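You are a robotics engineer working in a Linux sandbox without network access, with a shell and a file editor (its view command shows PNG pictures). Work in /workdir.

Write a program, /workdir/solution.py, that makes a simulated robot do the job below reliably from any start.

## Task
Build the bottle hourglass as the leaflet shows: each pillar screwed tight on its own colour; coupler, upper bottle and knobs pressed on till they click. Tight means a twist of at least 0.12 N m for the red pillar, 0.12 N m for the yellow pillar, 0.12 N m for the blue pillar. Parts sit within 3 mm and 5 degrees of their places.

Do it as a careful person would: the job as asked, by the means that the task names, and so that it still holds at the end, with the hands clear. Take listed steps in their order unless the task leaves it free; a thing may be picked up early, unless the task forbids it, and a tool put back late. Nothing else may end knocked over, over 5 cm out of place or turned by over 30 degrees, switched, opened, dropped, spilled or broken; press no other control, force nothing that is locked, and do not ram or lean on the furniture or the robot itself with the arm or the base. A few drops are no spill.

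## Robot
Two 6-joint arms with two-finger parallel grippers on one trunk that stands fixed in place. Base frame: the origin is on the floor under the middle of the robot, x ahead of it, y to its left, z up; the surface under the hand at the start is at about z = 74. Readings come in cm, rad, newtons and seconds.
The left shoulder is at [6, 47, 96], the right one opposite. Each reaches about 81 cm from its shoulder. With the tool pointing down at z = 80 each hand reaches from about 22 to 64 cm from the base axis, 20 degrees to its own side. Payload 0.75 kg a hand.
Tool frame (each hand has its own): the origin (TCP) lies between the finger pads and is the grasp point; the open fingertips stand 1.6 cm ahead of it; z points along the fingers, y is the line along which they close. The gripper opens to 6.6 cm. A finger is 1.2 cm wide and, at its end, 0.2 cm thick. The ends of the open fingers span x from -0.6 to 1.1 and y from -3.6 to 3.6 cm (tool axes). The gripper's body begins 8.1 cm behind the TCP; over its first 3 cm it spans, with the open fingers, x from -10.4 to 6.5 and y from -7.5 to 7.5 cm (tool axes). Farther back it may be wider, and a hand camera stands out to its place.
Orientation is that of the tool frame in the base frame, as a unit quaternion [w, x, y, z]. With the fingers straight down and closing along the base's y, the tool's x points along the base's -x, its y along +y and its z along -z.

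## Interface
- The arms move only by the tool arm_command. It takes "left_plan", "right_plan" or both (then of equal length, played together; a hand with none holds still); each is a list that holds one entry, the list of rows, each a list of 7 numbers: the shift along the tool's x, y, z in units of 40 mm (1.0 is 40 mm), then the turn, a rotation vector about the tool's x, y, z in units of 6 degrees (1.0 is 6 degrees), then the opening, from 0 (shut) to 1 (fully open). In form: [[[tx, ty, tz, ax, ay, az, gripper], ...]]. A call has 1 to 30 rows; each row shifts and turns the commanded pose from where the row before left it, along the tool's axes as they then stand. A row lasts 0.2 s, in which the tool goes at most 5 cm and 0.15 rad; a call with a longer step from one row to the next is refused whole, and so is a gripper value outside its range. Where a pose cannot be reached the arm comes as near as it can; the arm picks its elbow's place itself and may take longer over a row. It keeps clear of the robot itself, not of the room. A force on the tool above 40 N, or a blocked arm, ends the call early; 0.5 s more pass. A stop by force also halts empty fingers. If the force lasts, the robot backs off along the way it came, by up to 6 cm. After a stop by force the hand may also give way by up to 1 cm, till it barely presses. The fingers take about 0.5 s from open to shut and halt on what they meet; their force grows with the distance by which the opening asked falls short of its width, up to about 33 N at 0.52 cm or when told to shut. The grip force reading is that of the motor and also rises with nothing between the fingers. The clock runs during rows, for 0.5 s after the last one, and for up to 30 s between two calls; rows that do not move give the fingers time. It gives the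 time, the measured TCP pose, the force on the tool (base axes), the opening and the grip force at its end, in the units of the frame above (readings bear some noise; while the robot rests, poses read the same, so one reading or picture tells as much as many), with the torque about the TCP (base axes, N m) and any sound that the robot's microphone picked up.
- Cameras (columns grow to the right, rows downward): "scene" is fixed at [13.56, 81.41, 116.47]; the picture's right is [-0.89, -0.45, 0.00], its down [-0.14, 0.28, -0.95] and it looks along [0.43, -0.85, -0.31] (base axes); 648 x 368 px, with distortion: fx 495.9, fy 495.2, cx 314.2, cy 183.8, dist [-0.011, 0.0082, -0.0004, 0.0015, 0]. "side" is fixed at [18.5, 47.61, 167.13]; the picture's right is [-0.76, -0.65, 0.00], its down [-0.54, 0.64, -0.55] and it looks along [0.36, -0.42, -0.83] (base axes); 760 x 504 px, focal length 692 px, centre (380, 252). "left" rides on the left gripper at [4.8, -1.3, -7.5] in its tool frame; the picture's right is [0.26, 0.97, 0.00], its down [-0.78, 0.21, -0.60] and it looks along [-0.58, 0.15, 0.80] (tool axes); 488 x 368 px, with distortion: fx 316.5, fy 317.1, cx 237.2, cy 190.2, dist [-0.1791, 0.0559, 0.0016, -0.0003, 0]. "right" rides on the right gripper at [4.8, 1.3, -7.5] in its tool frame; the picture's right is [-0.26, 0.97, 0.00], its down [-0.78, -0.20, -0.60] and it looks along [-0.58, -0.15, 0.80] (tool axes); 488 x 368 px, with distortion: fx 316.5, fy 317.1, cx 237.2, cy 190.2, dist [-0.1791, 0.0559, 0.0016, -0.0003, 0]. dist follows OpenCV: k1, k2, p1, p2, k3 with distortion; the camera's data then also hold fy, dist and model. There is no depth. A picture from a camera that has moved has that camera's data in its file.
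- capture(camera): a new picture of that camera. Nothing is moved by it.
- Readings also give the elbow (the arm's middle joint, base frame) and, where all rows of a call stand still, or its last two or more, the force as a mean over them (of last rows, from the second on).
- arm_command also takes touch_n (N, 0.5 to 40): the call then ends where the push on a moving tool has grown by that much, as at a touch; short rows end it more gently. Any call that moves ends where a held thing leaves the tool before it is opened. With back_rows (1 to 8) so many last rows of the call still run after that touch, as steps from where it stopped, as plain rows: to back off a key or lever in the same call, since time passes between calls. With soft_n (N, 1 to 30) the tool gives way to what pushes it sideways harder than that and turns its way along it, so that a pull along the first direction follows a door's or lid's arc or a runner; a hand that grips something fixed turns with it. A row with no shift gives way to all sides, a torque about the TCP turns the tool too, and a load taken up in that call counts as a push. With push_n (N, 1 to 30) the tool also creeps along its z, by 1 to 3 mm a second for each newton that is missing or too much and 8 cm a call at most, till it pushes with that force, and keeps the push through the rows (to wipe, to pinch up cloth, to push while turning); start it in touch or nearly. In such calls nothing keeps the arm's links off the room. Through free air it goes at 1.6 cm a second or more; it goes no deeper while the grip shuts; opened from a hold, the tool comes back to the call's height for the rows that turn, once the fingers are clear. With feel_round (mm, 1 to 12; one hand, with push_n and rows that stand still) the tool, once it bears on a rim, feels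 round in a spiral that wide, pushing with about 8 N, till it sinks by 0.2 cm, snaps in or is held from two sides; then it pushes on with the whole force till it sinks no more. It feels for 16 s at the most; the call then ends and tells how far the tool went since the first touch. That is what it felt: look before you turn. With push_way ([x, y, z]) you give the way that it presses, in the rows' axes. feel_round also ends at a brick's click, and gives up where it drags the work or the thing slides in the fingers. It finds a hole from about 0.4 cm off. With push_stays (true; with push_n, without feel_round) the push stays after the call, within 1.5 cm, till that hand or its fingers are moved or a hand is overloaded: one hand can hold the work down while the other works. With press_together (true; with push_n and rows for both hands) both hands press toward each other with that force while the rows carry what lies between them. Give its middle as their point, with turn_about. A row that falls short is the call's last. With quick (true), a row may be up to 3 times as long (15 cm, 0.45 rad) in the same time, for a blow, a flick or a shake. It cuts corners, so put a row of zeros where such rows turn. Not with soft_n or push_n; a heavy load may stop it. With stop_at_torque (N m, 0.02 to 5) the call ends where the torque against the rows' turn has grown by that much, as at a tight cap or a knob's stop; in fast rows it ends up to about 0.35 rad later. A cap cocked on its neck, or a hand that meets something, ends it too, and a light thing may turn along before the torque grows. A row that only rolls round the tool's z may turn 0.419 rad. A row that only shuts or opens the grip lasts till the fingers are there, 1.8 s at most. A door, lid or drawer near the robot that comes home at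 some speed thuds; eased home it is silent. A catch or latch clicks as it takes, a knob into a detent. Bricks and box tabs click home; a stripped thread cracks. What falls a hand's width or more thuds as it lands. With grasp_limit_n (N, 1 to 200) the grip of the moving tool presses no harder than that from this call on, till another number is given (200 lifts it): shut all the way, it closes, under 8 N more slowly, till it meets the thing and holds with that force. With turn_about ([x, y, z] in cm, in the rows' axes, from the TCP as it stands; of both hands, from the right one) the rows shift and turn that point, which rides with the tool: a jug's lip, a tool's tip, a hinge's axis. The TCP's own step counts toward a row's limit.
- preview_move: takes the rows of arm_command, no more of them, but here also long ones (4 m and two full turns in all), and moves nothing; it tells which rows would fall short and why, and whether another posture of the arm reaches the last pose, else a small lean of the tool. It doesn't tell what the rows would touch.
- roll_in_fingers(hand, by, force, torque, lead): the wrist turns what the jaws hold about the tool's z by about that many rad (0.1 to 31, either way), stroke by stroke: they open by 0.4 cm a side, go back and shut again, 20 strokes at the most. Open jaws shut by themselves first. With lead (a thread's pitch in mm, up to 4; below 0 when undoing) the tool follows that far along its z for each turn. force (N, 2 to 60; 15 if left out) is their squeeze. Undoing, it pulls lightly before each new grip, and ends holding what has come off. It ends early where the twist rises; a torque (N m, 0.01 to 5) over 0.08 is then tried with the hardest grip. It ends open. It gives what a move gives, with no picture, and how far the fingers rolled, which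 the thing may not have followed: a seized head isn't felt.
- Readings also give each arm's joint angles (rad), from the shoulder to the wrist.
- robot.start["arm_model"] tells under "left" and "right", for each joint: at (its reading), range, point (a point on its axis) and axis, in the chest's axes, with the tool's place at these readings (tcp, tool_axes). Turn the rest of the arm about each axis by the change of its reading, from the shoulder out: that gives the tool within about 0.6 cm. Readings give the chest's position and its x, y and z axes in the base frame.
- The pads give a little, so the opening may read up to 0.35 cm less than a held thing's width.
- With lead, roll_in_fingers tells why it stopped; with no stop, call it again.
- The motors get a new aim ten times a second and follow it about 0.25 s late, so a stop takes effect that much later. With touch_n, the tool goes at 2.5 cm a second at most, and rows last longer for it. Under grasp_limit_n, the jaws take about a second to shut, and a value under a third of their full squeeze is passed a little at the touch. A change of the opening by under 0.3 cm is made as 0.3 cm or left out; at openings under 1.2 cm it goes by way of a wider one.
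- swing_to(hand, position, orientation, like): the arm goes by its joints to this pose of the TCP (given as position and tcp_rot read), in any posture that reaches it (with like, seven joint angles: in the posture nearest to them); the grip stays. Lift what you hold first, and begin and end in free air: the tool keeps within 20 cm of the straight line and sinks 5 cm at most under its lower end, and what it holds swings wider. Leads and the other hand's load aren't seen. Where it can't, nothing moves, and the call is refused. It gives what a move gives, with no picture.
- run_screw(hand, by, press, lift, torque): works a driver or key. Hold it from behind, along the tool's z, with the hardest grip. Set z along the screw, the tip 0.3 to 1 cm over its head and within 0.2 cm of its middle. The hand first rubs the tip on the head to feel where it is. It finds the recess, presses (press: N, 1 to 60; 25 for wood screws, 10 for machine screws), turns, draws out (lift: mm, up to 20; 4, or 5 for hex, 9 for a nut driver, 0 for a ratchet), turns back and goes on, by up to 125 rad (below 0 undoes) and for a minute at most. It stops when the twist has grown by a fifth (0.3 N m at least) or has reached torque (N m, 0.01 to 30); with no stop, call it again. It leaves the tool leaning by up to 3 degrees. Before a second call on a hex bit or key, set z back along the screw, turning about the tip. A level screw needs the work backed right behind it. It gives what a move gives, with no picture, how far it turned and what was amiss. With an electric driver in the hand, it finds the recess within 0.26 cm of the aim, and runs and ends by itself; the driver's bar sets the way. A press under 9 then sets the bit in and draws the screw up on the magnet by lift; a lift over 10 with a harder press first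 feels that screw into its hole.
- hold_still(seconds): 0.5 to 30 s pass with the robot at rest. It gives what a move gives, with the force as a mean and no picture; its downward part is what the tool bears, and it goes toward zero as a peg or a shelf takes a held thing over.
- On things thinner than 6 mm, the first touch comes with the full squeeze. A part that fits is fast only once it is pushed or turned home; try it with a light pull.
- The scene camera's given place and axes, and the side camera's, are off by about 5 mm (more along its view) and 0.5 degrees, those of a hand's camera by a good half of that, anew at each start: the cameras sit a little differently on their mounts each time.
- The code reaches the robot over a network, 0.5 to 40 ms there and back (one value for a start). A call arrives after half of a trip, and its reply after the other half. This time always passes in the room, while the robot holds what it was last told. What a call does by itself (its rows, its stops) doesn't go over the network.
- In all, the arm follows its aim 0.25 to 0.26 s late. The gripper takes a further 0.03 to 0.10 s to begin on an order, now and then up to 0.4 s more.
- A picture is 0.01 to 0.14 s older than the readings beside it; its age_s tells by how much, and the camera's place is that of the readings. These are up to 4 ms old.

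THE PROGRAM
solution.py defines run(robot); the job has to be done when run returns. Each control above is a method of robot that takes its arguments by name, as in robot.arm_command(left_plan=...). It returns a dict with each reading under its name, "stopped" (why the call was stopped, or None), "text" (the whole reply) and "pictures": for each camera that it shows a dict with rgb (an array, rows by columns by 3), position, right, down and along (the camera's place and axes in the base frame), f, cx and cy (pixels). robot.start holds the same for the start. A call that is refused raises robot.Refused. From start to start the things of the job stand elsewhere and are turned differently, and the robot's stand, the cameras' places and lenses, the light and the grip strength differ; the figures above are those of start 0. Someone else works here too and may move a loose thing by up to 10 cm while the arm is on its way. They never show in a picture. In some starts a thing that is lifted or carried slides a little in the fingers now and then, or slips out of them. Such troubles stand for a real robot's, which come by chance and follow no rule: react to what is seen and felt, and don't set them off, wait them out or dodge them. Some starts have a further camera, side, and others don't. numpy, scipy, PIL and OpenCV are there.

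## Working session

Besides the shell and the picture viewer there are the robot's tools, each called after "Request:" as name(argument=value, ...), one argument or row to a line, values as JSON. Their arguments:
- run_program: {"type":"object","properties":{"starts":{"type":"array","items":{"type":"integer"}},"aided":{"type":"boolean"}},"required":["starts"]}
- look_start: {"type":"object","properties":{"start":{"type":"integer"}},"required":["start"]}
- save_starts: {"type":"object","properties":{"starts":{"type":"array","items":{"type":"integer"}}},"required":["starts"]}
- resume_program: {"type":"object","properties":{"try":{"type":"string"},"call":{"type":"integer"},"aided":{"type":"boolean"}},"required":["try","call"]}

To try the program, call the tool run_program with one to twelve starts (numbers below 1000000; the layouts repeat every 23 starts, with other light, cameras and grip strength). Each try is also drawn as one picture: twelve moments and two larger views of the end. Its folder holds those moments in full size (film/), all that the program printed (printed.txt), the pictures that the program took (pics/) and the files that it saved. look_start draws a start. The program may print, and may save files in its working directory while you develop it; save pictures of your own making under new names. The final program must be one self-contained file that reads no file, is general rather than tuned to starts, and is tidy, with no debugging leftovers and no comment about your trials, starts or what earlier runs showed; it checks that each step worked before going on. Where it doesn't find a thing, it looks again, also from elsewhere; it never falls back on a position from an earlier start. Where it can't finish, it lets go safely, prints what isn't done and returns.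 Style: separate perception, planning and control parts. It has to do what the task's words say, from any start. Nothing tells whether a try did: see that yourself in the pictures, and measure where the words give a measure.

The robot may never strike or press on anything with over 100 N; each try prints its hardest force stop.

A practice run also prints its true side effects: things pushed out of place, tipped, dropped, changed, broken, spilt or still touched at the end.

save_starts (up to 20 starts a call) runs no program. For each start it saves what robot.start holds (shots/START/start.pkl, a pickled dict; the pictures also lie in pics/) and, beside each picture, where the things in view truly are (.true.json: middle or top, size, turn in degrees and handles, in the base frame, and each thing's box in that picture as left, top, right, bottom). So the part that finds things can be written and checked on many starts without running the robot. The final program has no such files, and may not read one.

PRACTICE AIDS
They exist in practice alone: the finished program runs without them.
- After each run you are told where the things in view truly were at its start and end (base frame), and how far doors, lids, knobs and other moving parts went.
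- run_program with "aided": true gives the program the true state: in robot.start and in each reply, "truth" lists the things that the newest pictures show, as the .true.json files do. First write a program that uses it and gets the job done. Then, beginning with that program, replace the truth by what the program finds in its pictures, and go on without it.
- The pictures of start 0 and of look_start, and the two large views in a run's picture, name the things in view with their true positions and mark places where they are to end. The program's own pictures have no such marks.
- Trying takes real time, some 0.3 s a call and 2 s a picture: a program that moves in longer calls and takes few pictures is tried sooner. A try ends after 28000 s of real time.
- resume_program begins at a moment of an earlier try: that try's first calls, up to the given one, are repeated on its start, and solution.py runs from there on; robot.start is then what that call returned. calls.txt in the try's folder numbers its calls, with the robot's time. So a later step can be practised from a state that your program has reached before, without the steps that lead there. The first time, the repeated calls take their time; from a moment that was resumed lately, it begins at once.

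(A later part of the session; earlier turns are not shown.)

```bash
cd /workdir; cat src/50_planning.py src/55_parts.py
```

```text
# ======================================================================================
# Planning
# ======================================================================================

# The least gap between a hand and other things: as a rule, and as a last resort.
ROOMY, GRAZING = 0.08, -0.15
CHANCE = np.random.default_rng(0)


@dataclass
class Load:
    """What a hand has between its fingers: their opening, and a shape with its pose in the tool frame."""

    opening: float
    shape: object = None
    pose: np.ndarray = None
    lean: float = np.pi

    def upright(self, tool):
        return self.shape is None or tilt_of(tool @ self.pose) <= self.lean


class Space:
    """The room that one arm has among obstacles. The cage between the pillars is no free air, but it may be entered.

    The merits of stances in it are scattered by `whim`, so that a plan that has failed is not made again and again.
    """

    FAR, SAFE, FREE = 3.0, 2.2, 1.5
    FOREARM = np.outer(np.arange(4, 32, 3), UP)
    LEVERS = np.array([40, 40, 30, 10, 15, 8])

    def __init__(self, arm, obstacles, whim=0.0):
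        self.arm, self.bodies, self.whim = arm, list(obstacles), whim
        self.obstacles = [(body.shape, inverse(body.pose)) for body in obstacles]
        corners = [transform(body.pose, body.shape.points) for body in obstacles]
        self.low = np.array([c.min(0) for c in corners]) - self.FAR
        self.high = np.array([c.max(0) for c in corners]) + self.FAR

    def solid(self):
        return Space(self.arm, [body for body in self.bodies if body.shape is not CAGE])

    def gaps(self, postures, load, table=True):
        """The least distance to the obstacles and the table at each posture, up to FAR."""
        cloud, padding = self.arm.gripper.cloud(load.opening)
        if load.shape is not None:
            cloud = np.vstack([cloud, transform(load.pose, load.shape.points)])
        padding = np.r_[padding, np.zeros(len(cloud) - len(padding)), np.full(len(self.FOREARM), 4.5)]
        links = [self.arm.links(q) for q in postures]
        points = np.array([np.vstack([transform(tool, cloud), transform(forearm, self.FOREARM)])
                           for _, forearm, tool in links], np.float32)
        gaps = np.minimum((points[..., 2] - padding).min(1) - TABLE * table, self.FAR)
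        lows, highs = points.min(1) - 2, points.max(1) + 2
        for (shape, into), low, high in zip(self.obstacles, self.low, self.high):
            near = np.flatnonzero(np.all((highs > low) & (lows < high), axis=1))
            if len(near):
                within = np.all(np.abs(points[near] - (low + high) / 2) < (high - low) / 2 + padding[:, None], axis=2)
                rows, columns = np.nonzero(within)
                distances = shape.distance(transform(into, points[near[rows], columns])) - padding[columns]
                np.minimum.at(gaps, near[rows], distances)
        return gaps

    def in_free_air(self, q, load):
        """Whether a hand is well clear of all things, with nothing but its load between its fingers."""
        return self.gaps([q], load)[0] >= self.FREE and self.gaps([q], Load(0.3))[0] >= 1.0

    def way_out(self, q, load, lift=0.0, ways=()):
        """The roomiest way from a tight spot into free air: up by `lift`, then along a line or two.

        It gives the least gap on the way and the postures, from q on.
        """
        pose = self.arm.true_pose(q)
        lifted = shifted(pose, lift * UP)
        rise = self.arm.line(q, [lifted]) if lift else []
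        if rise is None:
            return -np.inf, []
        rise = [q] + rise
        start, back = self.solid.gaps(rise, Load(load.opening)).min(), -pose[:3, 2]
        flat = unit(back * [1, 1, 0] + 0.05 * UP)
        choices = [[19 * way] for way in (back, unit(back + UP), flat, *ways)]
        best = -np.inf, -np.inf, []
        for shifts in choices + [[26 * UP], [0.7 * flat + UP, 0.7 * flat + 26 * UP]]:
            traced = self.arm.trace(rise[-1], [shifted(lifted, shift) for shift in shifts], 1.2)
            line, gaps, count = [], np.zeros(0), 0
            while not count and gaps.min(initial=np.inf) > max(best[0] - 0.1, 0):
                more = [p for p in itertools.islice(traced, 4) if p is not None]
                if not more:
                    break
                line, gaps = line + more, np.r_[gaps, self.solid.gaps(more, load)]
                count = next((k + 1 for k in range(max(len(line) - len(more), 1), len(line))
                              if gaps[k] >= self.FREE and self.in_free_air(line[k], load)), 0)
            if count:
                least = min(start, gaps[:count].min())
                merit = min(least, 1.0) + 0.1 * min(gaps[:count].min(), 1.0) - 0.008 * count
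                if merit > best[0]:
                    best = merit, least, rise + line[:count]
        return best[1:]

    def swing_path(self, start, end):
        return list(np.linspace(start, end, int(np.abs(end - start) @ self.LEVERS / 2.5) + 2))

    def detours(self, q):
        """Postures like q, drawn up and back."""
        pose = self.arm.read_pose(q)
        inward = unit((self.arm.shoulder - pose[:3, 3]) * [1, 1, 0])
        found = [q]
        for up, back in list(itertools.product((0, 5, 12, 22), (0, 7, 17)))[1:]:
            via = np.r_[self.arm.nearest_reading(shifted(pose, up * UP + back * inward), q)[:3], q[3:]]
            via[4] -= (via[1:3] - q[1:3]).sum() * np.cos(q[3])
            if np.any(via != q) and self.arm.allows(via):
                found.append(via)
        return found

    def stopovers(self, start, end, load):
        """Raised postures in free air, scattered between two others."""
        low, high = np.minimum(start, end) - 0.3, np.maximum(start, end) + 0.3
        low[[1, 2, 4]], high[[1, 2, 4]] = (-0.4, 1.0, min(low[4], -0.3)), (0.5, 2.2, max(high[4], 0.8))
        found = [q for q in np.random.default_rng(0).uniform(low, high, (400, 6))
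                 if self.arm.allows(q) and load.upright(self.arm.true_pose(q))][:60]
        return [q for q, gap in zip(found, self.gaps(found, load)) if gap >= self.FAR][:30] if found else []

    def route(self, start, end, load):
        """The postures to swing through from start to end, or None."""
        ends = [(self.arm.true_pose(q)[:3, 3], gap) for q, gap in zip((start, end), self.gaps([start, end], load))]
        stops = [end] + self.detours(start) + self.detours(end)[1:]

        @functools.cache
        def clear(i, j):
            path = self.swing_path(stops[i], stops[j])
            poses = np.array([self.arm.true_pose(q) for q in path])
            needed = np.minimum(self.SAFE, np.min([min(gap, self.FREE) - 0.3 + 0.15 * np.linalg.norm(
                poses[:, :3, 3] - place, axis=1) for place, gap in ends], axis=0))
            return (all(map(load.upright, poses)) and np.all(self.gaps(path[::4], load) >= needed[::4])
                    and np.all(self.gaps(path, load) >= needed))

        for _ in range(2):
            lengths = np.abs(np.array(stops)[:, None] - stops) @ self.LEVERS + 15
            for _ in range(250):
                towards, chain = dijkstra(lengths, indices=0, return_predecessors=True)[1], [1]
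                while chain[-1] > 0:
                    chain.append(towards[chain[-1]])
                if chain[-1] < 0:
                    break
                legs = [tuple(sorted(leg)) for leg in zip(chain, chain[1:])]
                blocked = next((leg for leg in legs[:1] + legs[::-1] if not clear(*leg)), None)
                if blocked is None:
                    return [stops[k] for k in chain[1:]]
                lengths[blocked] = lengths[blocked[::-1]] = 0
            stops += self.stopovers(start, end, load)
        return None


@dataclass
class Grip:
    """A way to hold a part: the tool's pose in the part's frame, the width there and the opening to come with."""

    pose: np.ndarray
    width: float
    opening: float
    drawback: float = 0.0


def grips(spot, pitches, width, opening, depth=0.0, azimuth=0.0, across=0.35, drawback=0.0):
    """Grips on a spot of a part, `depth` ahead of the TCP and `across` along its x; the first pitch is liked best."""
    return [Grip(make_pose(spot, leaning(azimuth, pitch * DEG)) @ make_pose([-across, 0, -depth]),
                 width, opening, drawback + 0.004 * abs(pitch - pitches[0])) for pitch in pitches]


@dataclass
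class Stance:
    """A posture at a part, with the ways between it and free air, each starting at that posture."""

    merit: float
    q: np.ndarray
    loaded: list
    empty: list


def best_stance(space, shape, pose, grip, lift, opening, ways=(), least=ROOMY):
    """Finds the best turn round a part's axis at which to take it from a pose or leave it there."""
    held = Load(grip.width, shape if grip.width else None, inverse(grip.pose))
    turns = np.arange(shape.symmetry) * 2 * np.pi / shape.symmetry
    postures = [q for angle in turns for q in space.arm.postures(pose @ make_pose(rotation=about_z(angle)) @ grip.pose)
                if abs(q[3]) < 2.4]
    if not postures:
        return None
    gaps = np.minimum(space.solid.gaps(postures, Load(opening)), space.solid.gaps(postures, Load(grip.width)))
    strains = [space.arm.strain(q) for q in postures] + space.whim * CHANCE.random(len(postures))
    merits = np.minimum(gaps, 1.0) - strains
    around = Space(space.arm, space.bodies + [Body("part", shape, pose)])
    best = None
    for k in [k for k in np.argsort(-merits) if gaps[k] > least][:6]:
        if best and best.merit > merits[k] - 0.05:
            break
        loaded_gap, loaded = space.way_out(postures[k], held, lift, ways)
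        empty_gap, empty = around.way_out(postures[k], Load(opening), 0, ways)
        gap = min(loaded_gap, gaps[k], empty_gap + 0.7)
        merit = min(gap, 1.0) - strains[k]
        if min(loaded_gap, empty_gap + 0.15) > least and (best is None or merit > best.merit):
            best = Stance(merit, postures[k], loaded, empty)
    return best


def view_postures(arm, target, distance, swerve, elevation, roll, dodge=9 * DEG):
    """The postures from which the camera looks at a target, swerved from the shoulder's line to it.

    The target lies by `dodge` off the middle of the picture, on the side away from the fingers.
    """
    along = about_z(heading(target - arm.shoulder) + swerve * DEG) @ about_y(elevation * DEG)[:, 0]
    down = unit(UP - along * along[2])
    axes = np.c_[np.cross(down, along), down, along] @ about_z((roll - 15 * arm.side) * DEG) @ turn([-dodge, 0, 0])
    postures = arm.postures(make_pose(target - distance * along, axes) @ inverse(arm.true_mount()))
    return [q for q in postures if abs(q[3]) < 2.2 and abs(q[5]) < 2.7]


def nearest_view(space, target, least_distance, swerve, elevation, roll, load):
    """The posture in free air that has such a view from the least distance, or None."""
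    postures = [q for distance in least_distance * 1.09 ** np.arange(11)
                for q in view_postures(space.arm, target, distance, swerve, elevation, roll)]
    return next((q for q in postures if space.gaps([q], load)[0] > space.SAFE + 0.2), None)


HOVER = 0.6
FIRM_PUSH = 29
TIGHT_PILLAR = 1.45
FINGERTIPS, FINGER_CORNER = np.array([0.35, 0, 1.5]), np.array([0.85, 0, 1.47])
KNURL = 17 * UP


@dataclass(eq=False)
class Part(Body):
    """A part of the leaflet: its seat in the foot's frame, the side whose hand fits it, and how it does so.

    `grips` serve for fitting it and `handles` for only moving it. The part goes onto its base by `depth`, under
    a push of `force`, and slides the last `drop` by its own weight; carried, it may tilt by `lean`.
    """

    seat: np.ndarray = None
    base: Body = None
    side: int = LEFT
    grips: list = None
    handles: list = None
    depth: float = 0.0
    force: float = 8.0
    clicks: bool = False
    lean: float = np.pi
    drop: float = 0.0


def handles(height, width, depth):
    """Grips round a turned part at a height, from all directions."""
    return grips([0, 0, height], (0, 20, -20, 40, -40, 52, -52, 62, -62, 72, -72, 85, -85), width, min(width + 1.4, 6.6), depth)


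def leaflet(foot):
    """The parts in the order in which they go on the foot."""
    parts = []

    def add(name, shape, height, base, side, holds, spare_holds, depth, spot=(0, 0), **push):
        parts.append(Part(name, shape, None, make_pose([*spot, height]), base, side, holds, spare_holds, depth, **push))
        return parts[-1]

    steep, posts = (60, 50, 70, 40, 80), list(zip(PILLAR_COLOURS, PILLAR_SPOTS))
    holds = (grips([0, 0, 10.3], (25, 15, 35, 45), 1.3, 3.4, 0.2)
             + grips([0, 0, 10.3], (25, 12, 38), 1.3, 3.4, 0.95, drawback=0.4))
    pillars = [add(f"{colour} pillar", PILLARS[colour], 1.75, foot, LEFT, holds, handles(10.3, 1.3, 0.95), 0.45, spot)
               for colour, spot in posts]
    holds = [grip for y in (2.45, -2.45) for grip in grips([0.15, y, 2.43], (24, 22.5, 27, 30), 0.4, 1.3, 0.6)]
    cup = add("lower cup", LOWER_CUP, 1.28, foot, RIGHT, holds, handles(1.55, 5.25, 1.1), 0.9)
    holds = grips([0, 0, 8.1], (20, 10, 30), 1.7, 2.6, 0.3)
    sand = add("sand bottle", SAND_BOTTLE, 2.64, cup, RIGHT, holds, handles(3.6, 4.2, 0.6), 1.0, lean=0.5)
    holds = [grip for pitch, height in ((18, 2.3), (20, 2.55), (23, 2.45), (26, 2.3), (30, 2.1))
             for grip in grips([0, 0, height], [pitch], 2.6, 3.3, 1.15, drawback=0.05 * (pitch - 18))]
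    coupler = add("coupler", COUPLER, 10.24, sand, RIGHT, holds, handles(1.5, 2.6, 0.9) + handles(2.2, 2.6, 0.9), 1.4,
                  force=FIRM_PUSH, clicks=True)
    holds = grips([0, 0, 7.9], steep, 4.2, 5.2, 0.6)
    empty = add("empty bottle", EMPTY_BOTTLE, 11.84, coupler, RIGHT, holds, handles(5.4, 4.2, 0.6), 1.4, force=FIRM_PUSH, clicks=True)
    holds = grips([0, 0, 1.82], steep, 1.2, 2.6, 1.25)
    lid = add("upper cup", UPPER_CUP, 19.84, empty, RIGHT, holds, handles(0.72, 5.25, 1.25), 1.0)
    holds = [grip for way in (0, np.pi) for grip in grips([2.9, 0, 0.5], (65, 55, 75, 45, 85), 2.1, 3.6, 1.25, way)]
    add("yoke", YOKE, 21.34, lid, LEFT, holds, holds, 2.8)
    holds = (grips([0, 0, 0.35], (70, 60, 80, 50), 1.8, 3.2, 1.44, across=0.6)
             + grips([0, 0, 0.42], (55, 48, 42, 65), 1.8, 2.6, 1.44, across=0.78, drawback=0.3))
    for (colour, spot), pillar in zip(posts, pillars):
        add(f"collar on the {colour} pillar", COLLAR, 22.34, pillar, LEFT, holds, holds, 1.8, spot, drop=0.4)
    holds = (grips([0, 0, 1.1], (65, 55, 75, 45, 35, 25, 15, 5), 2.0, 3.4, 1.05)
             + grips([0, 0, 1.05], (60, 50, 42, 70), 2.0, 2.9, 1.25, across=0.65, drawback=0.3))
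    for (colour, spot), pillar in zip(posts, pillars):
        add(f"knob on the {colour} pillar", KNOB, 23.14, pillar, LEFT, holds, handles(1.05, 2.0, 1.15), 1.0, spot,
            force=FIRM_PUSH, clicks=True)
    return parts


@dataclass
class Transfer:
    """The grip, stance and opening for taking a part, and where to rest it if it cannot go to its seat at once."""

    merit: float
    grip: Grip
    stance: Stance
    opening: float
    rest: np.ndarray = None


def gaps_of_frame(foot):
    """The level ways out between the pillars."""
    return [foot.pose[:3, :3] @ level((60 + 120 * k) * DEG) for k in range(3)]


def seating_stance(space, part, grip, foot, least=ROOMY):
    return best_stance(space, part.shape, shifted(foot.pose @ part.seat, part.drop * UP), grip,
                       part.depth - part.drop + HOVER, grip.opening, gaps_of_frame(foot), least)


def still_fits(space, way, motion, opening):
    """Whether a way out, moved a little, can still be gone and leaves the hand about as much room as before."""
    arm, fingers = space.arm, Load(opening)
    poses = [motion @ arm.true_pose(q) for q in way]
    change = difference(poses[0], arm.true_pose(way[0]))
    if np.linalg.norm(change[:3]) > 0.8 or np.linalg.norm(change[3:]) > 0.12 or arm.line(way[-1], poses[::-1], 0.3) is None:
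        return False
    moved = [arm.nearest_posture(pose, q, 0.3) for pose, q in zip(poses, way)]
    return np.all(space.solid.gaps(moved, fingers) > np.minimum(space.solid.gaps(way, fingers), 0.8) - 0.25)


def takings(space, part, pose, holds, foot, least):
    """The ways to take a part from a pose by each of some grips, with the fingers wide open where there is room."""
    on_frame = np.linalg.norm((pose - foot.pose)[:2, 3]) < FOOT.radius
    lift = part.depth + HOVER if on_frame else 3.5 if part.shape.height > 12 else 2.0
    for grip in holds:
        found = []
        for opening in (min(max(grip.opening, grip.width + 1.9), 6.6), grip.opening):
            stance = best_stance(space, part.shape, pose, grip, lift, opening, gaps_of_frame(foot) * int(on_frame), least)
            if stance is not None:
                found.append(Transfer(0.5 * stance.merit - grip.drawback + 0.1 * (opening - grip.opening), grip, stance, opening))
                if stance.merit > 0.5:
                    break
        if found:
            yield max(found, key=lambda transfer: transfer.merit)


def transfers(space, part, pose, foot, least=ROOMY):
    """The ways to take a part from a pose straight to its seat."""
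    for transfer in takings(space, part, pose, part.grips, foot, least):
        seating = seating_stance(space, part, transfer.grip, foot)
        if seating is not None:
            transfer.merit += seating.merit
            yield transfer


def room_at(space, spots):
    """The distance from spots to the nearest thing that is no floor."""
    return np.min([shape.distance(transform(into, spots)) for body, (shape, into) in zip(space.bodies, space.obstacles)
                   if body.name != "tray floor"], axis=0)


def resting_places(space, part):
    """Poses in which a part can rest at a handy, free spot: standing, then tilted as it is, then lying."""
    spots = np.array(list(itertools.product(range(32, 61), part.side * np.arange(8, 43), [TRAY_FLOOR + 0.3])))
    room = room_at(space, spots) - max(part.shape.radius, part.shape.height / 2)
    merits = np.minimum(room, 5) - 0.15 * np.abs(np.linalg.norm((spots - space.arm.shoulder)[:, :2], axis=1) - 44)
    standing = [np.eye(3)] * (part.shape not in PILLARS.values())
    tilts = [tilt_of(part.pose)] * int(part.shape is KNOB and tilt_of(part.pose) > 1) or [np.pi / 2]
    lying = [about_z(k * np.pi / 4) @ about_y(tilt) for tilt in tilts for k in range(8) if part.shape is not YOKE]
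    for _ in range(2):
        spot = spots[np.argmax(merits)]
        merits[np.linalg.norm(spots - spot, axis=1) < 7] = -np.inf
        for rotation in standing + lying:
            yield resting(part.shape, rotation, spot, floor_under(spot, space.bodies))


def resting_stance(space, part, pose, grip):
    return best_stance(space, part.shape, pose, grip, 2.0, min(grip.width + 1.2, 6.6))


def plan_transfer(space, part, foot, least=ROOMY):
    """The best way to take a part from where it lies to its seat or, failing that, to a better rest; or None."""
    direct = max(transfers(space, part, part.pose, foot, least), key=lambda transfer: transfer.merit, default=None)
    if direct is not None:
        return direct
    moves = sorted(takings(space, part, part.pose, part.handles, foot, least), key=lambda transfer: -transfer.merit)
    halfway = None
    for pose in resting_places(space, part) if moves else []:
        move = next((move for move in moves if resting_stance(space, part, pose, move.grip)), None)
        if move is not None and any(transfers(space, part, pose, foot)):
            return replace(move, rest=pose)
        if move is not None and halfway is None and tilt_of(pose) < tilt_of(part.pose) - 1:
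            halfway = replace(move, rest=pose)
    return halfway


def way_onto(space, body, foot, radii, pitches, opening=0):
    """The postures from fingertips just over the top of a body, at one of some radii, out into free air."""
    speck, best = tube(0.1, 0, 0.1, "wood"), (-np.inf, None)
    for rank, (radius, pitch) in enumerate(itertools.product(radii, pitches)):
        grip = grips([-radius, 0, 0.9 + body.shape.height], [pitch], 0, 0, FINGERTIPS[2])[0]
        stance = best[0] < 0.3 - 0.05 * rank and best_stance(space, speck, body.pose, grip, 0, opening, gaps_of_frame(foot))
        if stance and stance.merit - 0.05 * rank > best[0]:
            best = stance.merit - 0.05 * rank, stance.empty if opening else stance.loaded
    if best[1] is None:
        raise NoWay(f"the {space.arm.name} hand cannot reach the top of the {body.name}")
    return best[1]


def plan_dragging(space, part, foot):
    """The way onto a part that is hemmed in and a free shift after which it can be taken, or None."""
    shifts = at_height(np.vstack([circle(2.5, 12), circle(5, 12)]), 0)
    room = room_at(space, part.middle + np.linspace(0, 1, 11)[:, None, None] * shifts)
    free = room.min(0) > np.minimum(room[0], part.shape.radius + 0.5) - 0.05
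    shifts = shifts[free][np.argsort(0.2 * np.linalg.norm(shifts, axis=1)[free] - room[-1, free])]
    for pitch in (62, 52, 44, 38):
        with contextlib.suppress(NoWay):
            way = way_onto(space, part, foot, [0], [pitch])
            low = shifted(space.arm.true_pose(way[0]), -0.7 * UP)
            for shift in shifts:
                line = space.arm.line(way[0], [low, shifted(low, shift)])
                if line and space.gaps(line, Load(0)).min() > GRAZING and any(transfers(space, part, shifted(part.pose, shift), foot)):
                    return way, shift
    return None


def way_to_knurl(space, pillar):
    """The postures from upright fingers at both sides of a pillar's knurl out into free air."""
    knurl = transform(pillar.pose, KNURL)
    inward = unit((space.arm.shoulder - knurl) * [1, 1, 0])
    q = space.arm.nearest_posture(make_pose(knurl, leaning(heading(-inward), np.pi / 2)), np.zeros(6))
    way = [] if q is None else space.way_out(q, Load(3.6), 0, [unit(inward + rise * UP) for rise in (0, 0.6, 1.5)])[1]
    if not way:
        raise NoWay(f"the {pillar.name} is out of reach from above")
    return way


def onto(pose, target, shape):
    """The least motion that takes a shape from a pose to one that looks the same as the target."""
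    rotation = aligning(pose[:3, 2], target[:3, 2])
    if isinstance(shape, Plate):
        twist = heading((target[:3, :3].T @ rotation @ pose[:3, :3])[:, 0])
        rotation = turn(-target[:3, 2] * wrapped(twist, 2 * np.pi / shape.symmetry)) @ rotation
    middle = transform(pose, shape.middle)
    return make_pose(transform(target, shape.middle) - rotation @ middle, rotation)


def watching_postures(space, points, occluders, load, elevations):
    """Two postures from which a camera sees some points well, from different sides."""
    views, target = [], points.mean(0)
    for swerve, elevation in itertools.product(range(-60, 61, 20), elevations):
        q = nearest_view(space, target, 12, swerve, elevation, 0, load)
        if q is not None:
            eye = (space.arm.true_pose(q) @ space.arm.true_mount())[:3, 3]
            seen = 1 - hidden(points, eye, occluders, 0.2).mean()
            views.append(((seen + 0.05) ** 2 / np.linalg.norm(eye - target) * np.cos(elevation * DEG), heading(eye - target), q))
    pair = max(itertools.combinations(views, 2), default=views,
               key=lambda ab: ab[0][0] * ab[1][0] * (abs(np.sin(ab[0][1] - ab[1][1])) + 0.05))
    return [q for _, _, q in sorted(pair, key=lambda view: view[0])]


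def foot_path(foot, things, shoulder):
    """Where to slide the foot's middle, step by step, so that a hand can stand upright over each pillar."""
    cells = np.stack(np.meshgrid(np.arange(27, 64, 0.5), np.arange(-20, 20, 0.5), indexing="ij"), axis=-1)
    points = np.vstack([transform(body.pose, body.shape.points)[:, :2] for body in things if body is not foot])
    room = KDTree(points).query(cells)[0] - FOOT.radius
    pillars = transform(foot.pose, at_height(PILLAR_SPOTS, 0))[:, :2] - foot.pose[:2, 3]
    reach = np.linalg.norm(cells[..., None, :] + pillars - shoulder[:2], axis=-1).max(-1)
    costs = 0.3 * (np.maximum(reach - 53, 0) ** 2 + np.maximum(4 - room, 0) ** 2 + np.maximum(32 - cells[..., 0], 0) ** 2
                   + 0.2 * np.maximum(cells[..., 1] - 4, 0) ** 2)
    tolls, ends = 0.01 + 0.003 * np.maximum(4 - room, 0) ** 3, costs
    for _ in range(150):
        costs = np.minimum(ends, tolls + np.minimum(minimum_filter(costs, footprint=[[0, 1, 0], [1, 0, 1], [0, 1, 0]]),
                                                    minimum_filter(costs, 3) + 0.4 * tolls))
    path = [np.unravel_index(np.linalg.norm(cells - foot.pose[:2, 3], axis=-1).argmin(), costs.shape)]
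    while costs[path[-1]] < ends[path[-1]]:
        around = itertools.product(*[range(max(k - 1, 0), min(k + 2, n)) for k, n in zip(path[-1], costs.shape)])
        path.append(min(around, key=lambda cell: costs[cell]))
    return uniform_filter1d(np.array([cells[cell] for cell in path]), 7, axis=0, mode="nearest")
```

```bash
cd /workdir; cat src/75_steps.py src/90_run.py
```

```text
# ======================================================================================
# The steps of the leaflet
# ======================================================================================

# Readings of the wrist, N m; up to 0.1 of them is its own friction.
SEATED_TWIST, TIGHT_TWIST = 0.17, 0.23


def look_round(rig):
    """Calibrates both arms on the foot and finds the trays and the parts."""
    for hand in rig.hands:
        if hand.pose[2, 3] < 106:
            hand.move(shifted(hand.pose, (107 - hand.pose[2, 3]) * UP))
    for hand in rig.hands:
        rig.park(hand.other)
        if calibrate(rig, hand, HIGH_VIEWS, 24) < 3:
            find_frame(rig, hand)
            calibrate(rig, hand, HIGH_VIEWS, 24)
    for hand in rig.hands:
        survey(rig, hand)
    rig.unseen = []


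def slide_foot(rig, hand):
    """Slides the foot by its middle hole along its path."""
    way = way_onto(rig.space(hand, alone=True), rig.foot, rig.foot, [0], (74, 68, 62, 56, 50))
    rig.open(hand, 0)
    rig.travel(hand, way[-1], way)
    before = rig.foot.pose
    if share_found(sight_frame(rig, hand)[0]) < 0.45:
        raise Setback("the foot is no longer where it was")
    hand.go_in(way, rig.foot.pose @ inverse(before))
    if share_found(sight_frame(rig, hand)[0]) < UNSURE:
        raise Setback("the foot is no longer where it was")
    hole, path = transform(rig.foot.pose, UP * FOOT.height), foot_path(rig.foot, rig.things, rig.left.arm.shoulder)
    entry = shifted(hand.pose, hole - transform(hand.pose, FINGERTIPS))
    for offset in at_height(np.vstack([np.zeros(2), circle(0.2, 4)]), 0):
        hand.land(shifted(entry, offset), FINGERTIPS, 0.8)
        start = hand.pose
        say('hole', offset, transform(start, FINGERTIPS) - hole)
        if transform(start, FINGERTIPS)[2] < hole[2] - 0.2:
            break
    else:
        raise Setback("the fingertips missed the hole in the foot")
    swivels = [about_z(heading([*spot, 0] - hand.arm.shoulder) - heading(hole - hand.arm.shoulder)) for spot in path]
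    poses = [shifted(turned_about(start, hole, swivel), [*spot - hole[:2], 0]) for spot, swivel in zip(path, swivels)]
    hand.way_out = [poses[-1], shifted(poses[-1], 4 * UP)]
    hand.move(*poses[3:], poses[-1], pace=0.6, force=5 * unit([*path[-1] - path[0], 0]) - 7 * UP)
    say('slid', transform(hand.pose, FINGERTIPS) - [*path[-1], hole[2]])
    hand.relax()
    rig.move_frame(shifted(rig.foot.pose, (transform(hand.pose, FINGERTIPS) - hole) * [1, 1, 0]))


def place_foot(rig):
    """Brings the foot to where the hands can work over it, and calibrates both arms there."""
    for _ in range(7):
        if np.linalg.norm(foot_path(rig.foot, rig.things, rig.left.arm.shoulder)[-1] - rig.foot.pose[:2, 3]) < 2:
            break
        hand = min(rig.hands, key=lambda hand: (hand.held is not None, np.linalg.norm(hand.arm.shoulder - rig.foot.middle)))
        try:
            slide_foot(rig, hand)
        except Setback as setback:
            print("Sliding the foot:", setback)
            say('SETBACK', setback)
        back_off(rig)
        find_frame(rig, hand)
    if len(rig.frame) == 1:
        for hand in rig.hands:
            calibrate(rig, hand, LOW_VIEWS, 16)


def release(hand, opening, way_out):
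    hand.held = None
    hand.grip(opening)
    hand.way_out = hand.poses_at(way_out)
    hand.withdraw()


def set_down(rig, hand, poses):
    """Rests the held part at the first of some poses that the hand can give it."""
    part, space, grip = hand.held, rig.space(hand, alone=True), Grip(inverse(hand.hold), hand.width, hand.width + 1.2)
    stance = next(filter(None, (resting_stance(space, part, pose, grip) for pose in poses)), None)
    if stance is None:
        raise NoWay(f"there is no place for the {part.name}")
    rig.travel(hand, stance.loaded[-1], stance.loaded + stance.empty)
    hand.go_in(stance.loaded)
    hand.move(shifted(hand.way_out[0], -0.15 * UP), pace=0.5, force=-UP)
    hand.relax()
    release(hand, grip.opening, stance.empty)


def put_away(rig, hand):
    """Frees a hand; where the fingers would meet the table first, the part is let go from just over it."""
    if hand.held is not None:
        poses = list(resting_places(rig.space(hand, alone=True), hand.held))
        set_down(rig, hand, [shifted(pose, rise * UP) for rise in (0, 0.4, 1.2) for pose in poses])


def take(rig, hand, part, transfer):
    """Grips a loose part and lifts it into free air."""
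    stance, grip = transfer.stance, transfer.grip
    rig.open(hand, transfer.opening)
    rig.travel(hand, stance.empty[-1], stance.empty + stance.loaded)
    motion = sight_part(rig, hand, part)
    hand.go_in(stance.empty, motion)
    motion = sight_part(rig, hand, part) @ motion
    around = hand.poses_at([stance.q], motion)[0]
    hand.home_in(around, 0.1)
    if np.linalg.norm((hand.pose - around)[:3, 3]) > 0.4:
        raise Setback(f"something keeps the fingers from the {part.name}")
    hand.grip(0)
    say('took', part.name, hand.width, grip.width, round(np.arcsin(-grip.pose[2, 2]) / DEG), stance.merit)
    if not max(grip.width - 0.5, 0.3 * grip.width) < hand.width < grip.width + 0.6:
        hand.grip(transfer.opening)
        raise Setback(f"the fingers missed the {part.name}")
    hand.held, hand.hold, hand.gripped, hand.attempts = part, inverse(grip.pose), hand.width, 0
    hand.way_out = hand.poses_at(stance.loaded, motion)
    hand.withdraw()


def drag(rig, hand, part, way, shift):
    """Drags a collar along, with a corner of the shut fingertips in its hole."""
    rig.open(hand, 0)
    rig.travel(hand, way[-1], way)
    hand.go_in(way, sight_part(rig, hand, part))
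    sight_part(rig, hand, part)
    entry = shifted(hand.pose, transform(part.pose, part.shape.height * UP) - transform(hand.pose, FINGER_CORNER))
    hand.land(entry, FINGER_CORNER, 0.35)
    end = shifted(hand.pose, shift)
    hand.way_out = [shifted(pose, shift) for pose in [hand.pose, *hand.way_out]]
    hand.move(end, pace=0.4, force=2 * unit(shift) - 4 * UP)
    say('dragged', shift, (hand.pose - end)[:3, 3], (hand.pose - entry)[:3, 3])
    part.pose = shifted(part.pose, shift)
    hand.relax()
    hand.withdraw()


def pick(rig, hand, part):
    """Takes a part that has been found so that it can be seated; one that lies badly is first moved."""
    for count in range(4):
        space = rig.space(hand, [part], alone=True)
        transfer = plan_transfer(space, part, rig.foot)
        hemmed_in = part.shape is COLLAR and (transfer is None or count == 0 and rig.setbacks % 3 == 2)
        dragging = hemmed_in and plan_dragging(space, part, rig.foot)
        if dragging:
            drag(rig, hand, part, *dragging)
        else:
            transfer = transfer or plan_transfer(space, part, rig.foot, GRAZING)
            if transfer is None:
                break
            take(rig, hand, part, transfer)
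            if transfer.rest is None:
                return
            set_down(rig, hand, [transfer.rest])
        search(rig, hand, part)
    raise Setback(f"the {part.name} cannot be taken as it lies")


def target_of(rig, part):
    """The part's seat, over its base as that truly stands."""
    if part.base is rig.foot or part.shape is YOKE:
        return rig.foot.pose @ part.seat
    return part.base.pose @ inverse(part.base.seat) @ part.seat


def bring(rig, hand, part):
    """Carries the held part to just over its seat; gives the stance there."""
    for _ in range(4):
        grip, space = Grip(inverse(hand.hold), hand.width, part.grips[0].opening), rig.space(hand, alone=True)
        stance = seating_stance(space, part, grip, rig.foot) or seating_stance(space, part, grip, rig.foot, GRAZING)
        if stance is None:
            put_away(rig, hand)
            raise Setback(f"the {part.name} cannot be seated as it is held")
        rig.travel(hand, stance.loaded[-1], stance.loaded + stance.empty)
        frame = sight_frame(rig, hand)[0]
        if len(frame.support) > 40 and share_found(frame) < UNSURE:
            find_frame(rig, hand.other)
            if len(rig.frame) <= 4:
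                place_foot(rig)
            continue
        planned = hand.arm.true_pose(stance.q)
        motion = onto(planned @ hand.hold, shifted(rig.foot.pose @ part.seat, part.drop * UP), part.shape)
        say('bring', difference(motion @ planned, planned))
        if still_fits(rig.space(hand, alone=True), stance.loaded, motion, hand.width):
            hand.way_out = hand.poses_at(stance.loaded, motion)
            over = hand.way_out[0][2, 3] + part.depth - part.drop + HOVER - 0.1
            hand.move(*[pose for pose in hand.way_out[::-1] if pose[2, 3] > over], pace=0.8)
            return stance
    raise Setback(f"the {part.name} was not brought to its seat")


def line_up(rig, hand, part, postures):
    """Measures the held part against its seat and turns it true, hovering."""
    bases = [part.base] * (part.base is not rig.foot)
    for _ in range(3):
        guesses = sight_frame(rig, hand, watch(rig, hand, postures), bases)
        postures.reverse()
        if min(share_found(guesses[0]), share_found(guesses[-1])) < UNSURE:
            raise Setback(f"the {part.name} is not seen over its seat")
        if bases and part.base is rig.frame[-1] and len(guesses[1].support) > 100 and share_found(guesses[1]) < 0.3:
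            raise Setback(f"the {rig.frame.pop().name} has left its seat")
        motion = onto(part.pose, shifted(target_of(rig, part), (part.depth + HOVER) * UP), part.shape)
        if np.linalg.norm(turn_vector(motion[:3, :3])) < (0.12 if part.shape is KNOB else 0.06):
            return
        hand.move(motion @ hand.pose, pace=0.5)


def enter(rig, hand, part, postures):
    """Lowers the held part till it has begun to go on; where it rests on a rim, it is lined up and set down anew.

    It is aimed a little short, since on a rim it slides ahead as the wrist gives.
    """
    for scatter in (0, 0.04, 0.07):
        line_up(rig, hand, part, postures)
        entry = onto(part.pose, shifted(target_of(rig, part), part.depth * UP), part.shape) @ hand.pose
        mouth, offset = hand.hold[:3, 3], (CHANCE.normal(0, scatter, 3) - 0.07 * hand.pose[:3, 2]) * [1, 1, 0]
        hand.land(shifted(entry, offset), mouth, 0.45)
        miss = transform(hand.pose, mouth) - transform(entry, mouth)
        say('enter', offset, miss)
        if -0.25 < miss[2] < 0.3:
            hand.work_in(shifted(entry, offset - 0.4 * UP), mouth, 3, 0.5)
            say('stir', transform(hand.pose, mouth) - transform(entry, mouth), hand.force)
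        if transform(hand.pose, mouth)[2] < transform(entry, mouth)[2] - 0.25:
            return
        hand.goal = hand.q
        hand.move(shifted(hand.pose, HOVER * UP), pace=0.5)
    raise Setback(f"the {part.name} does not go onto its seat")


def press(hand, home, point, most, clicks):
    """Pushes down at a pose, harder and harder, till a click is heard or a part without one is there; tells whether."""
    aim, hand.heard = home, ""
    for force in np.arange(2, most + 1, 3):
        if force < 6:
            hand.work_in(aim, point, force, 0.3)
        else:
            hand.push(aim, force)
        miss = (hand.pose - home)[:3, 3]
        done, sliding = hand.clicked if clicks else miss[2] < 0.15, miss[2] < -0.7
        if done or sliding or force + 3 > most: say('press', force, miss, hand.force, hand.width, hand.heard)
        if done or sliding:
            break
        aim = shifted(aim, -0.7 * miss * [1, 1, 0])
        aim = shifted(home, np.clip((aim - home)[:3, 3], -0.5, 0.5))
    hand.relax()
    return done


def true_up(rig, hand, part):
    """Sets the held top of the stack of bottles upright over the middle of the foot."""
    for _ in range(2):
        guesses = sight_frame(rig, hand, [hand.other.shoot()])
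        seat = rig.foot.pose @ part.seat
        motion = onto(part.pose, shifted(seat, (part.pose - seat)[2, 3] * UP), part.shape)
        shift = np.linalg.norm(transform(motion, part.middle) - part.middle)
        say('true_up', transform(motion, part.middle) - part.middle, turn_vector(motion[:3, :3]))
        if min(map(share_found, guesses)) < UNSURE or shift < 0.15 and tilt_of(motion) < 2.5 * DEG:
            return
        hand.work_in(motion @ hand.pose, hand.hold[:3, 3], 2, 0.2)
        hand.relax()


def sits(rig, hand, part, postures, leeway=0.25):
    """Whether a part is seen to sit at its seat; in doubt the other hand looks from elsewhere too."""
    pictures = []
    for q in postures or [hand.other.q]:
        part.pose = rig.foot.pose @ part.seat
        pictures += watch(rig, hand, [q])
        guess = sight_frame(rig, hand, pictures, [part])[1]
        off = inverse(rig.foot.pose @ part.seat) @ part.pose
        say('seated', part.name, share_found(guess), off[:3, 3], tilt_of(off) / DEG)
        if share_found(guess) > 0.42 and np.linalg.norm(off[:2, 3]) < 0.3 and off[2, 3] < leeway and tilt_of(off) < 4 * DEG:
            return True
    return False


def mount(rig, part):
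    """Takes a part to its seat, presses it home, lets go and checks that it sits; a poor hold is given up."""
    hand = rig.hand_for(part)
    if hand.held is not part or hand.attempts >= 3:
        put_away(rig, hand)
        search(rig, hand, part)
        if np.linalg.norm((part.pose - rig.foot.pose @ part.seat)[:3, 3]) < 0.8 and sits(rig, hand, part, []):
            rig.frame.append(part)
            return
        pick(rig, hand, part)
    hand.attempts += 1
    stance = bring(rig, hand, part)
    postures = plan_watching(rig, hand, part)
    enter(rig, hand, part, postures)
    home = onto(part.pose, shifted(target_of(rig, part), part.drop * UP), part.shape) @ hand.pose
    with contextlib.suppress(Setback):
        if press(hand, home, hand.hold[:3, 3], part.force, part.clicks) and part.shape in (COUPLER, EMPTY_BOTTLE, UPPER_CUP):
            true_up(rig, hand, part)
    if part.clicks and hand.clicked:
        rig.frame.append(part)
        rig.loose.discard(part)
    elif part.clicks and part.shape is not KNOB:
        raise Setback(f"the {part.name} does not click")
    release(hand, part.grips[0].opening, stance.empty)
    seen = sits(rig, hand, part, postures, 0.6 if part.clicks else 0.25)
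    if part not in rig.frame:
        if not seen:
            raise Setback(f"the {part.name} does not sit")
        rig.frame.append(part)
    elif not seen:
        part.pose = rig.foot.pose @ part.seat


def press_on(rig, part):
    """Makes a knob click that has slid in the fingers instead, with the fingertips on its top."""
    hand, opening = rig.hand_for(part), 0.6
    way = way_onto(rig.space(hand, alone=True), part, rig.foot, [0], (85, 75, 65, 55), opening)
    rig.open(hand, opening)
    rig.travel(hand, way[-1], way)
    before = rig.foot.pose
    sight_frame(rig, hand)
    hand.go_in(way, rig.foot.pose @ inverse(before))
    if sits(rig, hand, part, plan_watching(rig, hand, part), 0.6):
        top = shifted(hand.pose, transform(part.pose, part.shape.height * UP) - transform(hand.pose, FINGERTIPS))
        hand.land(top, FINGERTIPS, 0.15)
        if press(hand, top, FINGERTIPS, FIRM_PUSH, True):
            rig.loose.remove(part)
        say('top', hand.clicked)
        hand.move(hand.way_out[0], pace=0.5)
    hand.withdraw()
    if part in rig.loose:
        raise Setback(f"the {rig.frame.pop().name} does not click")
    part.pose = rig.foot.pose @ part.seat


def twist_stroke(rig, hand, pillar, chunks, limit, squeeze):
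    """Takes the knurl anew and turns it clockwise, chunk by chunk, up to a twist; gives the greatest twist felt.

    The chunks are short, since a knurl that slips for long rolls out of the pads, and one that is held off the
    wrist's axis drags the foot about.
    """
    sight_part(rig, hand, pillar)
    hand.home_in(make_pose(transform(pillar.pose, KNURL), hand.arm.true_pose(hand.goal)[:3, :3]), 0.12)
    hand.grip(0, squeeze)
    start, width, peak = hand.pose[:3, 3], hand.width, 0.0
    if abs(width - 2.05) > 0.35:
        raise Setback("the fingers missed the knurl")
    for chunk in chunks:
        hand.roll(chunk)
        peak = max(peak, hand.twist)
        say('twist', hand.twist, hand.width, hand.pose[:3, 3] - start, round(hand.aim[5] - hand.q[5], 4))
        if peak > limit or hand.width < width - 0.15 or np.linalg.norm(hand.pose[:3, 3] - start) > 0.5:
            break
    hand.grip(3.6)
    return peak


def screw_in(rig, hand, pillar):
    """Turns a pillar till it comes up hard, then slowly on till it is tight; tells whether it is."""
    for _ in range(10):
        hand.roll_to(-2.8)
        if twist_stroke(rig, hand, pillar, [(0.4, 0.2, 0.1)] * 8, SEATED_TWIST, 22) > SEATED_TWIST:
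            hand.roll_to(-0.4)
            if twist_stroke(rig, hand, pillar, [(0.08, 0.07)] * 5, TIGHT_TWIST + 0.09, 25) > TIGHT_TWIST:
                return True
    return False


def tighten(rig, pillar):
    """Screws a pillar in from above, stroke by stroke, while the other hand holds the foot down."""
    hand, holder = rig.left, rig.right
    way = way_to_knurl(rig.space(hand, alone=True), pillar)
    swept = [body for roll in np.linspace(-2.8, 2.8, 8) for body in hand.arm.bodies(way[0] + np.eye(6)[5] * roll, 3.6)]
    room = Space(holder.arm, rig.space(holder, alone=True).bodies + swept + hand.arm.bodies(way[-1], 3.6))
    descent = way_onto(room, rig.foot, rig.foot, (2.5, 4, 5), (30, 36, 27))
    rig.open(holder, 0)
    rig.travel(holder, descent[-1], descent)
    before = rig.foot.pose
    if share_found(sight_frame(rig, holder)[0]) < UNSURE:
        find_frame(rig, holder)
        raise Setback("the foot is no longer where it was")
    holder.go_in(descent, rig.foot.pose @ inverse(before))
    holder.move(shifted(holder.pose, -0.9 * UP), pace=0.5, force=-19 * UP)
    say('holder', holder.force, transform(inverse(rig.foot.pose) @ holder.pose, FINGERTIPS))
    rig.move_frame(before)
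    rig.open(hand, 3.6)
    rig.travel(hand, way[-1], first=False)
    hand.go_in(way, sight_part(rig, hand, pillar))
    tight = screw_in(rig, hand, pillar)
    if tight:
        pillar.seat = make_pose([*pillar.seat[:2, 3], TIGHT_PILLAR])
        rig.loose.remove(pillar)
    pillar.pose = rig.foot.pose @ pillar.seat
    hand.roll_to(0)
    hand.withdraw()
    holder.move(holder.way_out[0], pace=0.5)
    sight_frame(rig, holder, [hand.shoot()])
    holder.withdraw()
    rig.park(holder)
    if not tight:
        raise Setback(f"the {pillar.name} does not get tight")


def back_off(rig):
    """Brings both hands into free air; fingers that hold something fixed let go first."""
    for hand in rig.hands:
        for _ in range(3):
            try:
                if hand.held is None and hand.width > hand.opening + 0.3:
                    hand.grip(hand.width + 1.0)
                hand.withdraw()
                break
            except Setback as setback:
                print("Backing off:", setback)
                hand.way_out = [hand.pose, hand.pose @ make_pose([0, 0, -3])]
        hand.way_out = []


def persist(rig, step, *arguments, tries=8):
    """Does a step; after a setback the hands back off and it is begun anew."""
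    for rig.setbacks in range(tries):
        try:
            return step(rig, *arguments)
        except Setback as setback:
            print("Setback:", setback)
            say('RETRY', setback)
            back_off(rig)
            if rig.setbacks == tries - 1:
                raise


def fit_up_to(rig, last):
    """Mounts and tightens whatever is not done yet, up to a part."""
    for part in rig.parts[:rig.parts.index(last) + 1]:
        if part not in rig.frame:
            mount(rig, part)
        if part in rig.loose:
            (press_on if part.clicks else tighten)(rig, part)


def clear_hands(rig):
    for hand in rig.hands:
        put_away(rig, hand)
        rig.park(hand)


def run(robot):
    rig = Rig(robot)
    try:
        persist(rig, look_round)
        persist(rig, place_foot)
        for part in rig.parts:
            persist(rig, fit_up_to, part)
    except Setback:
        print("Not mounted:", ", ".join(part.name for part in rig.parts if part not in rig.frame) or "nothing")
        print("Not tight or clicked:", ", ".join(part.name for part in rig.parts if part in rig.loose) or "nothing")
    else:
        print("The hourglass is built.")
    with contextlib.suppress(Setback):
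        persist(rig, clear_hands, tries=3)
```

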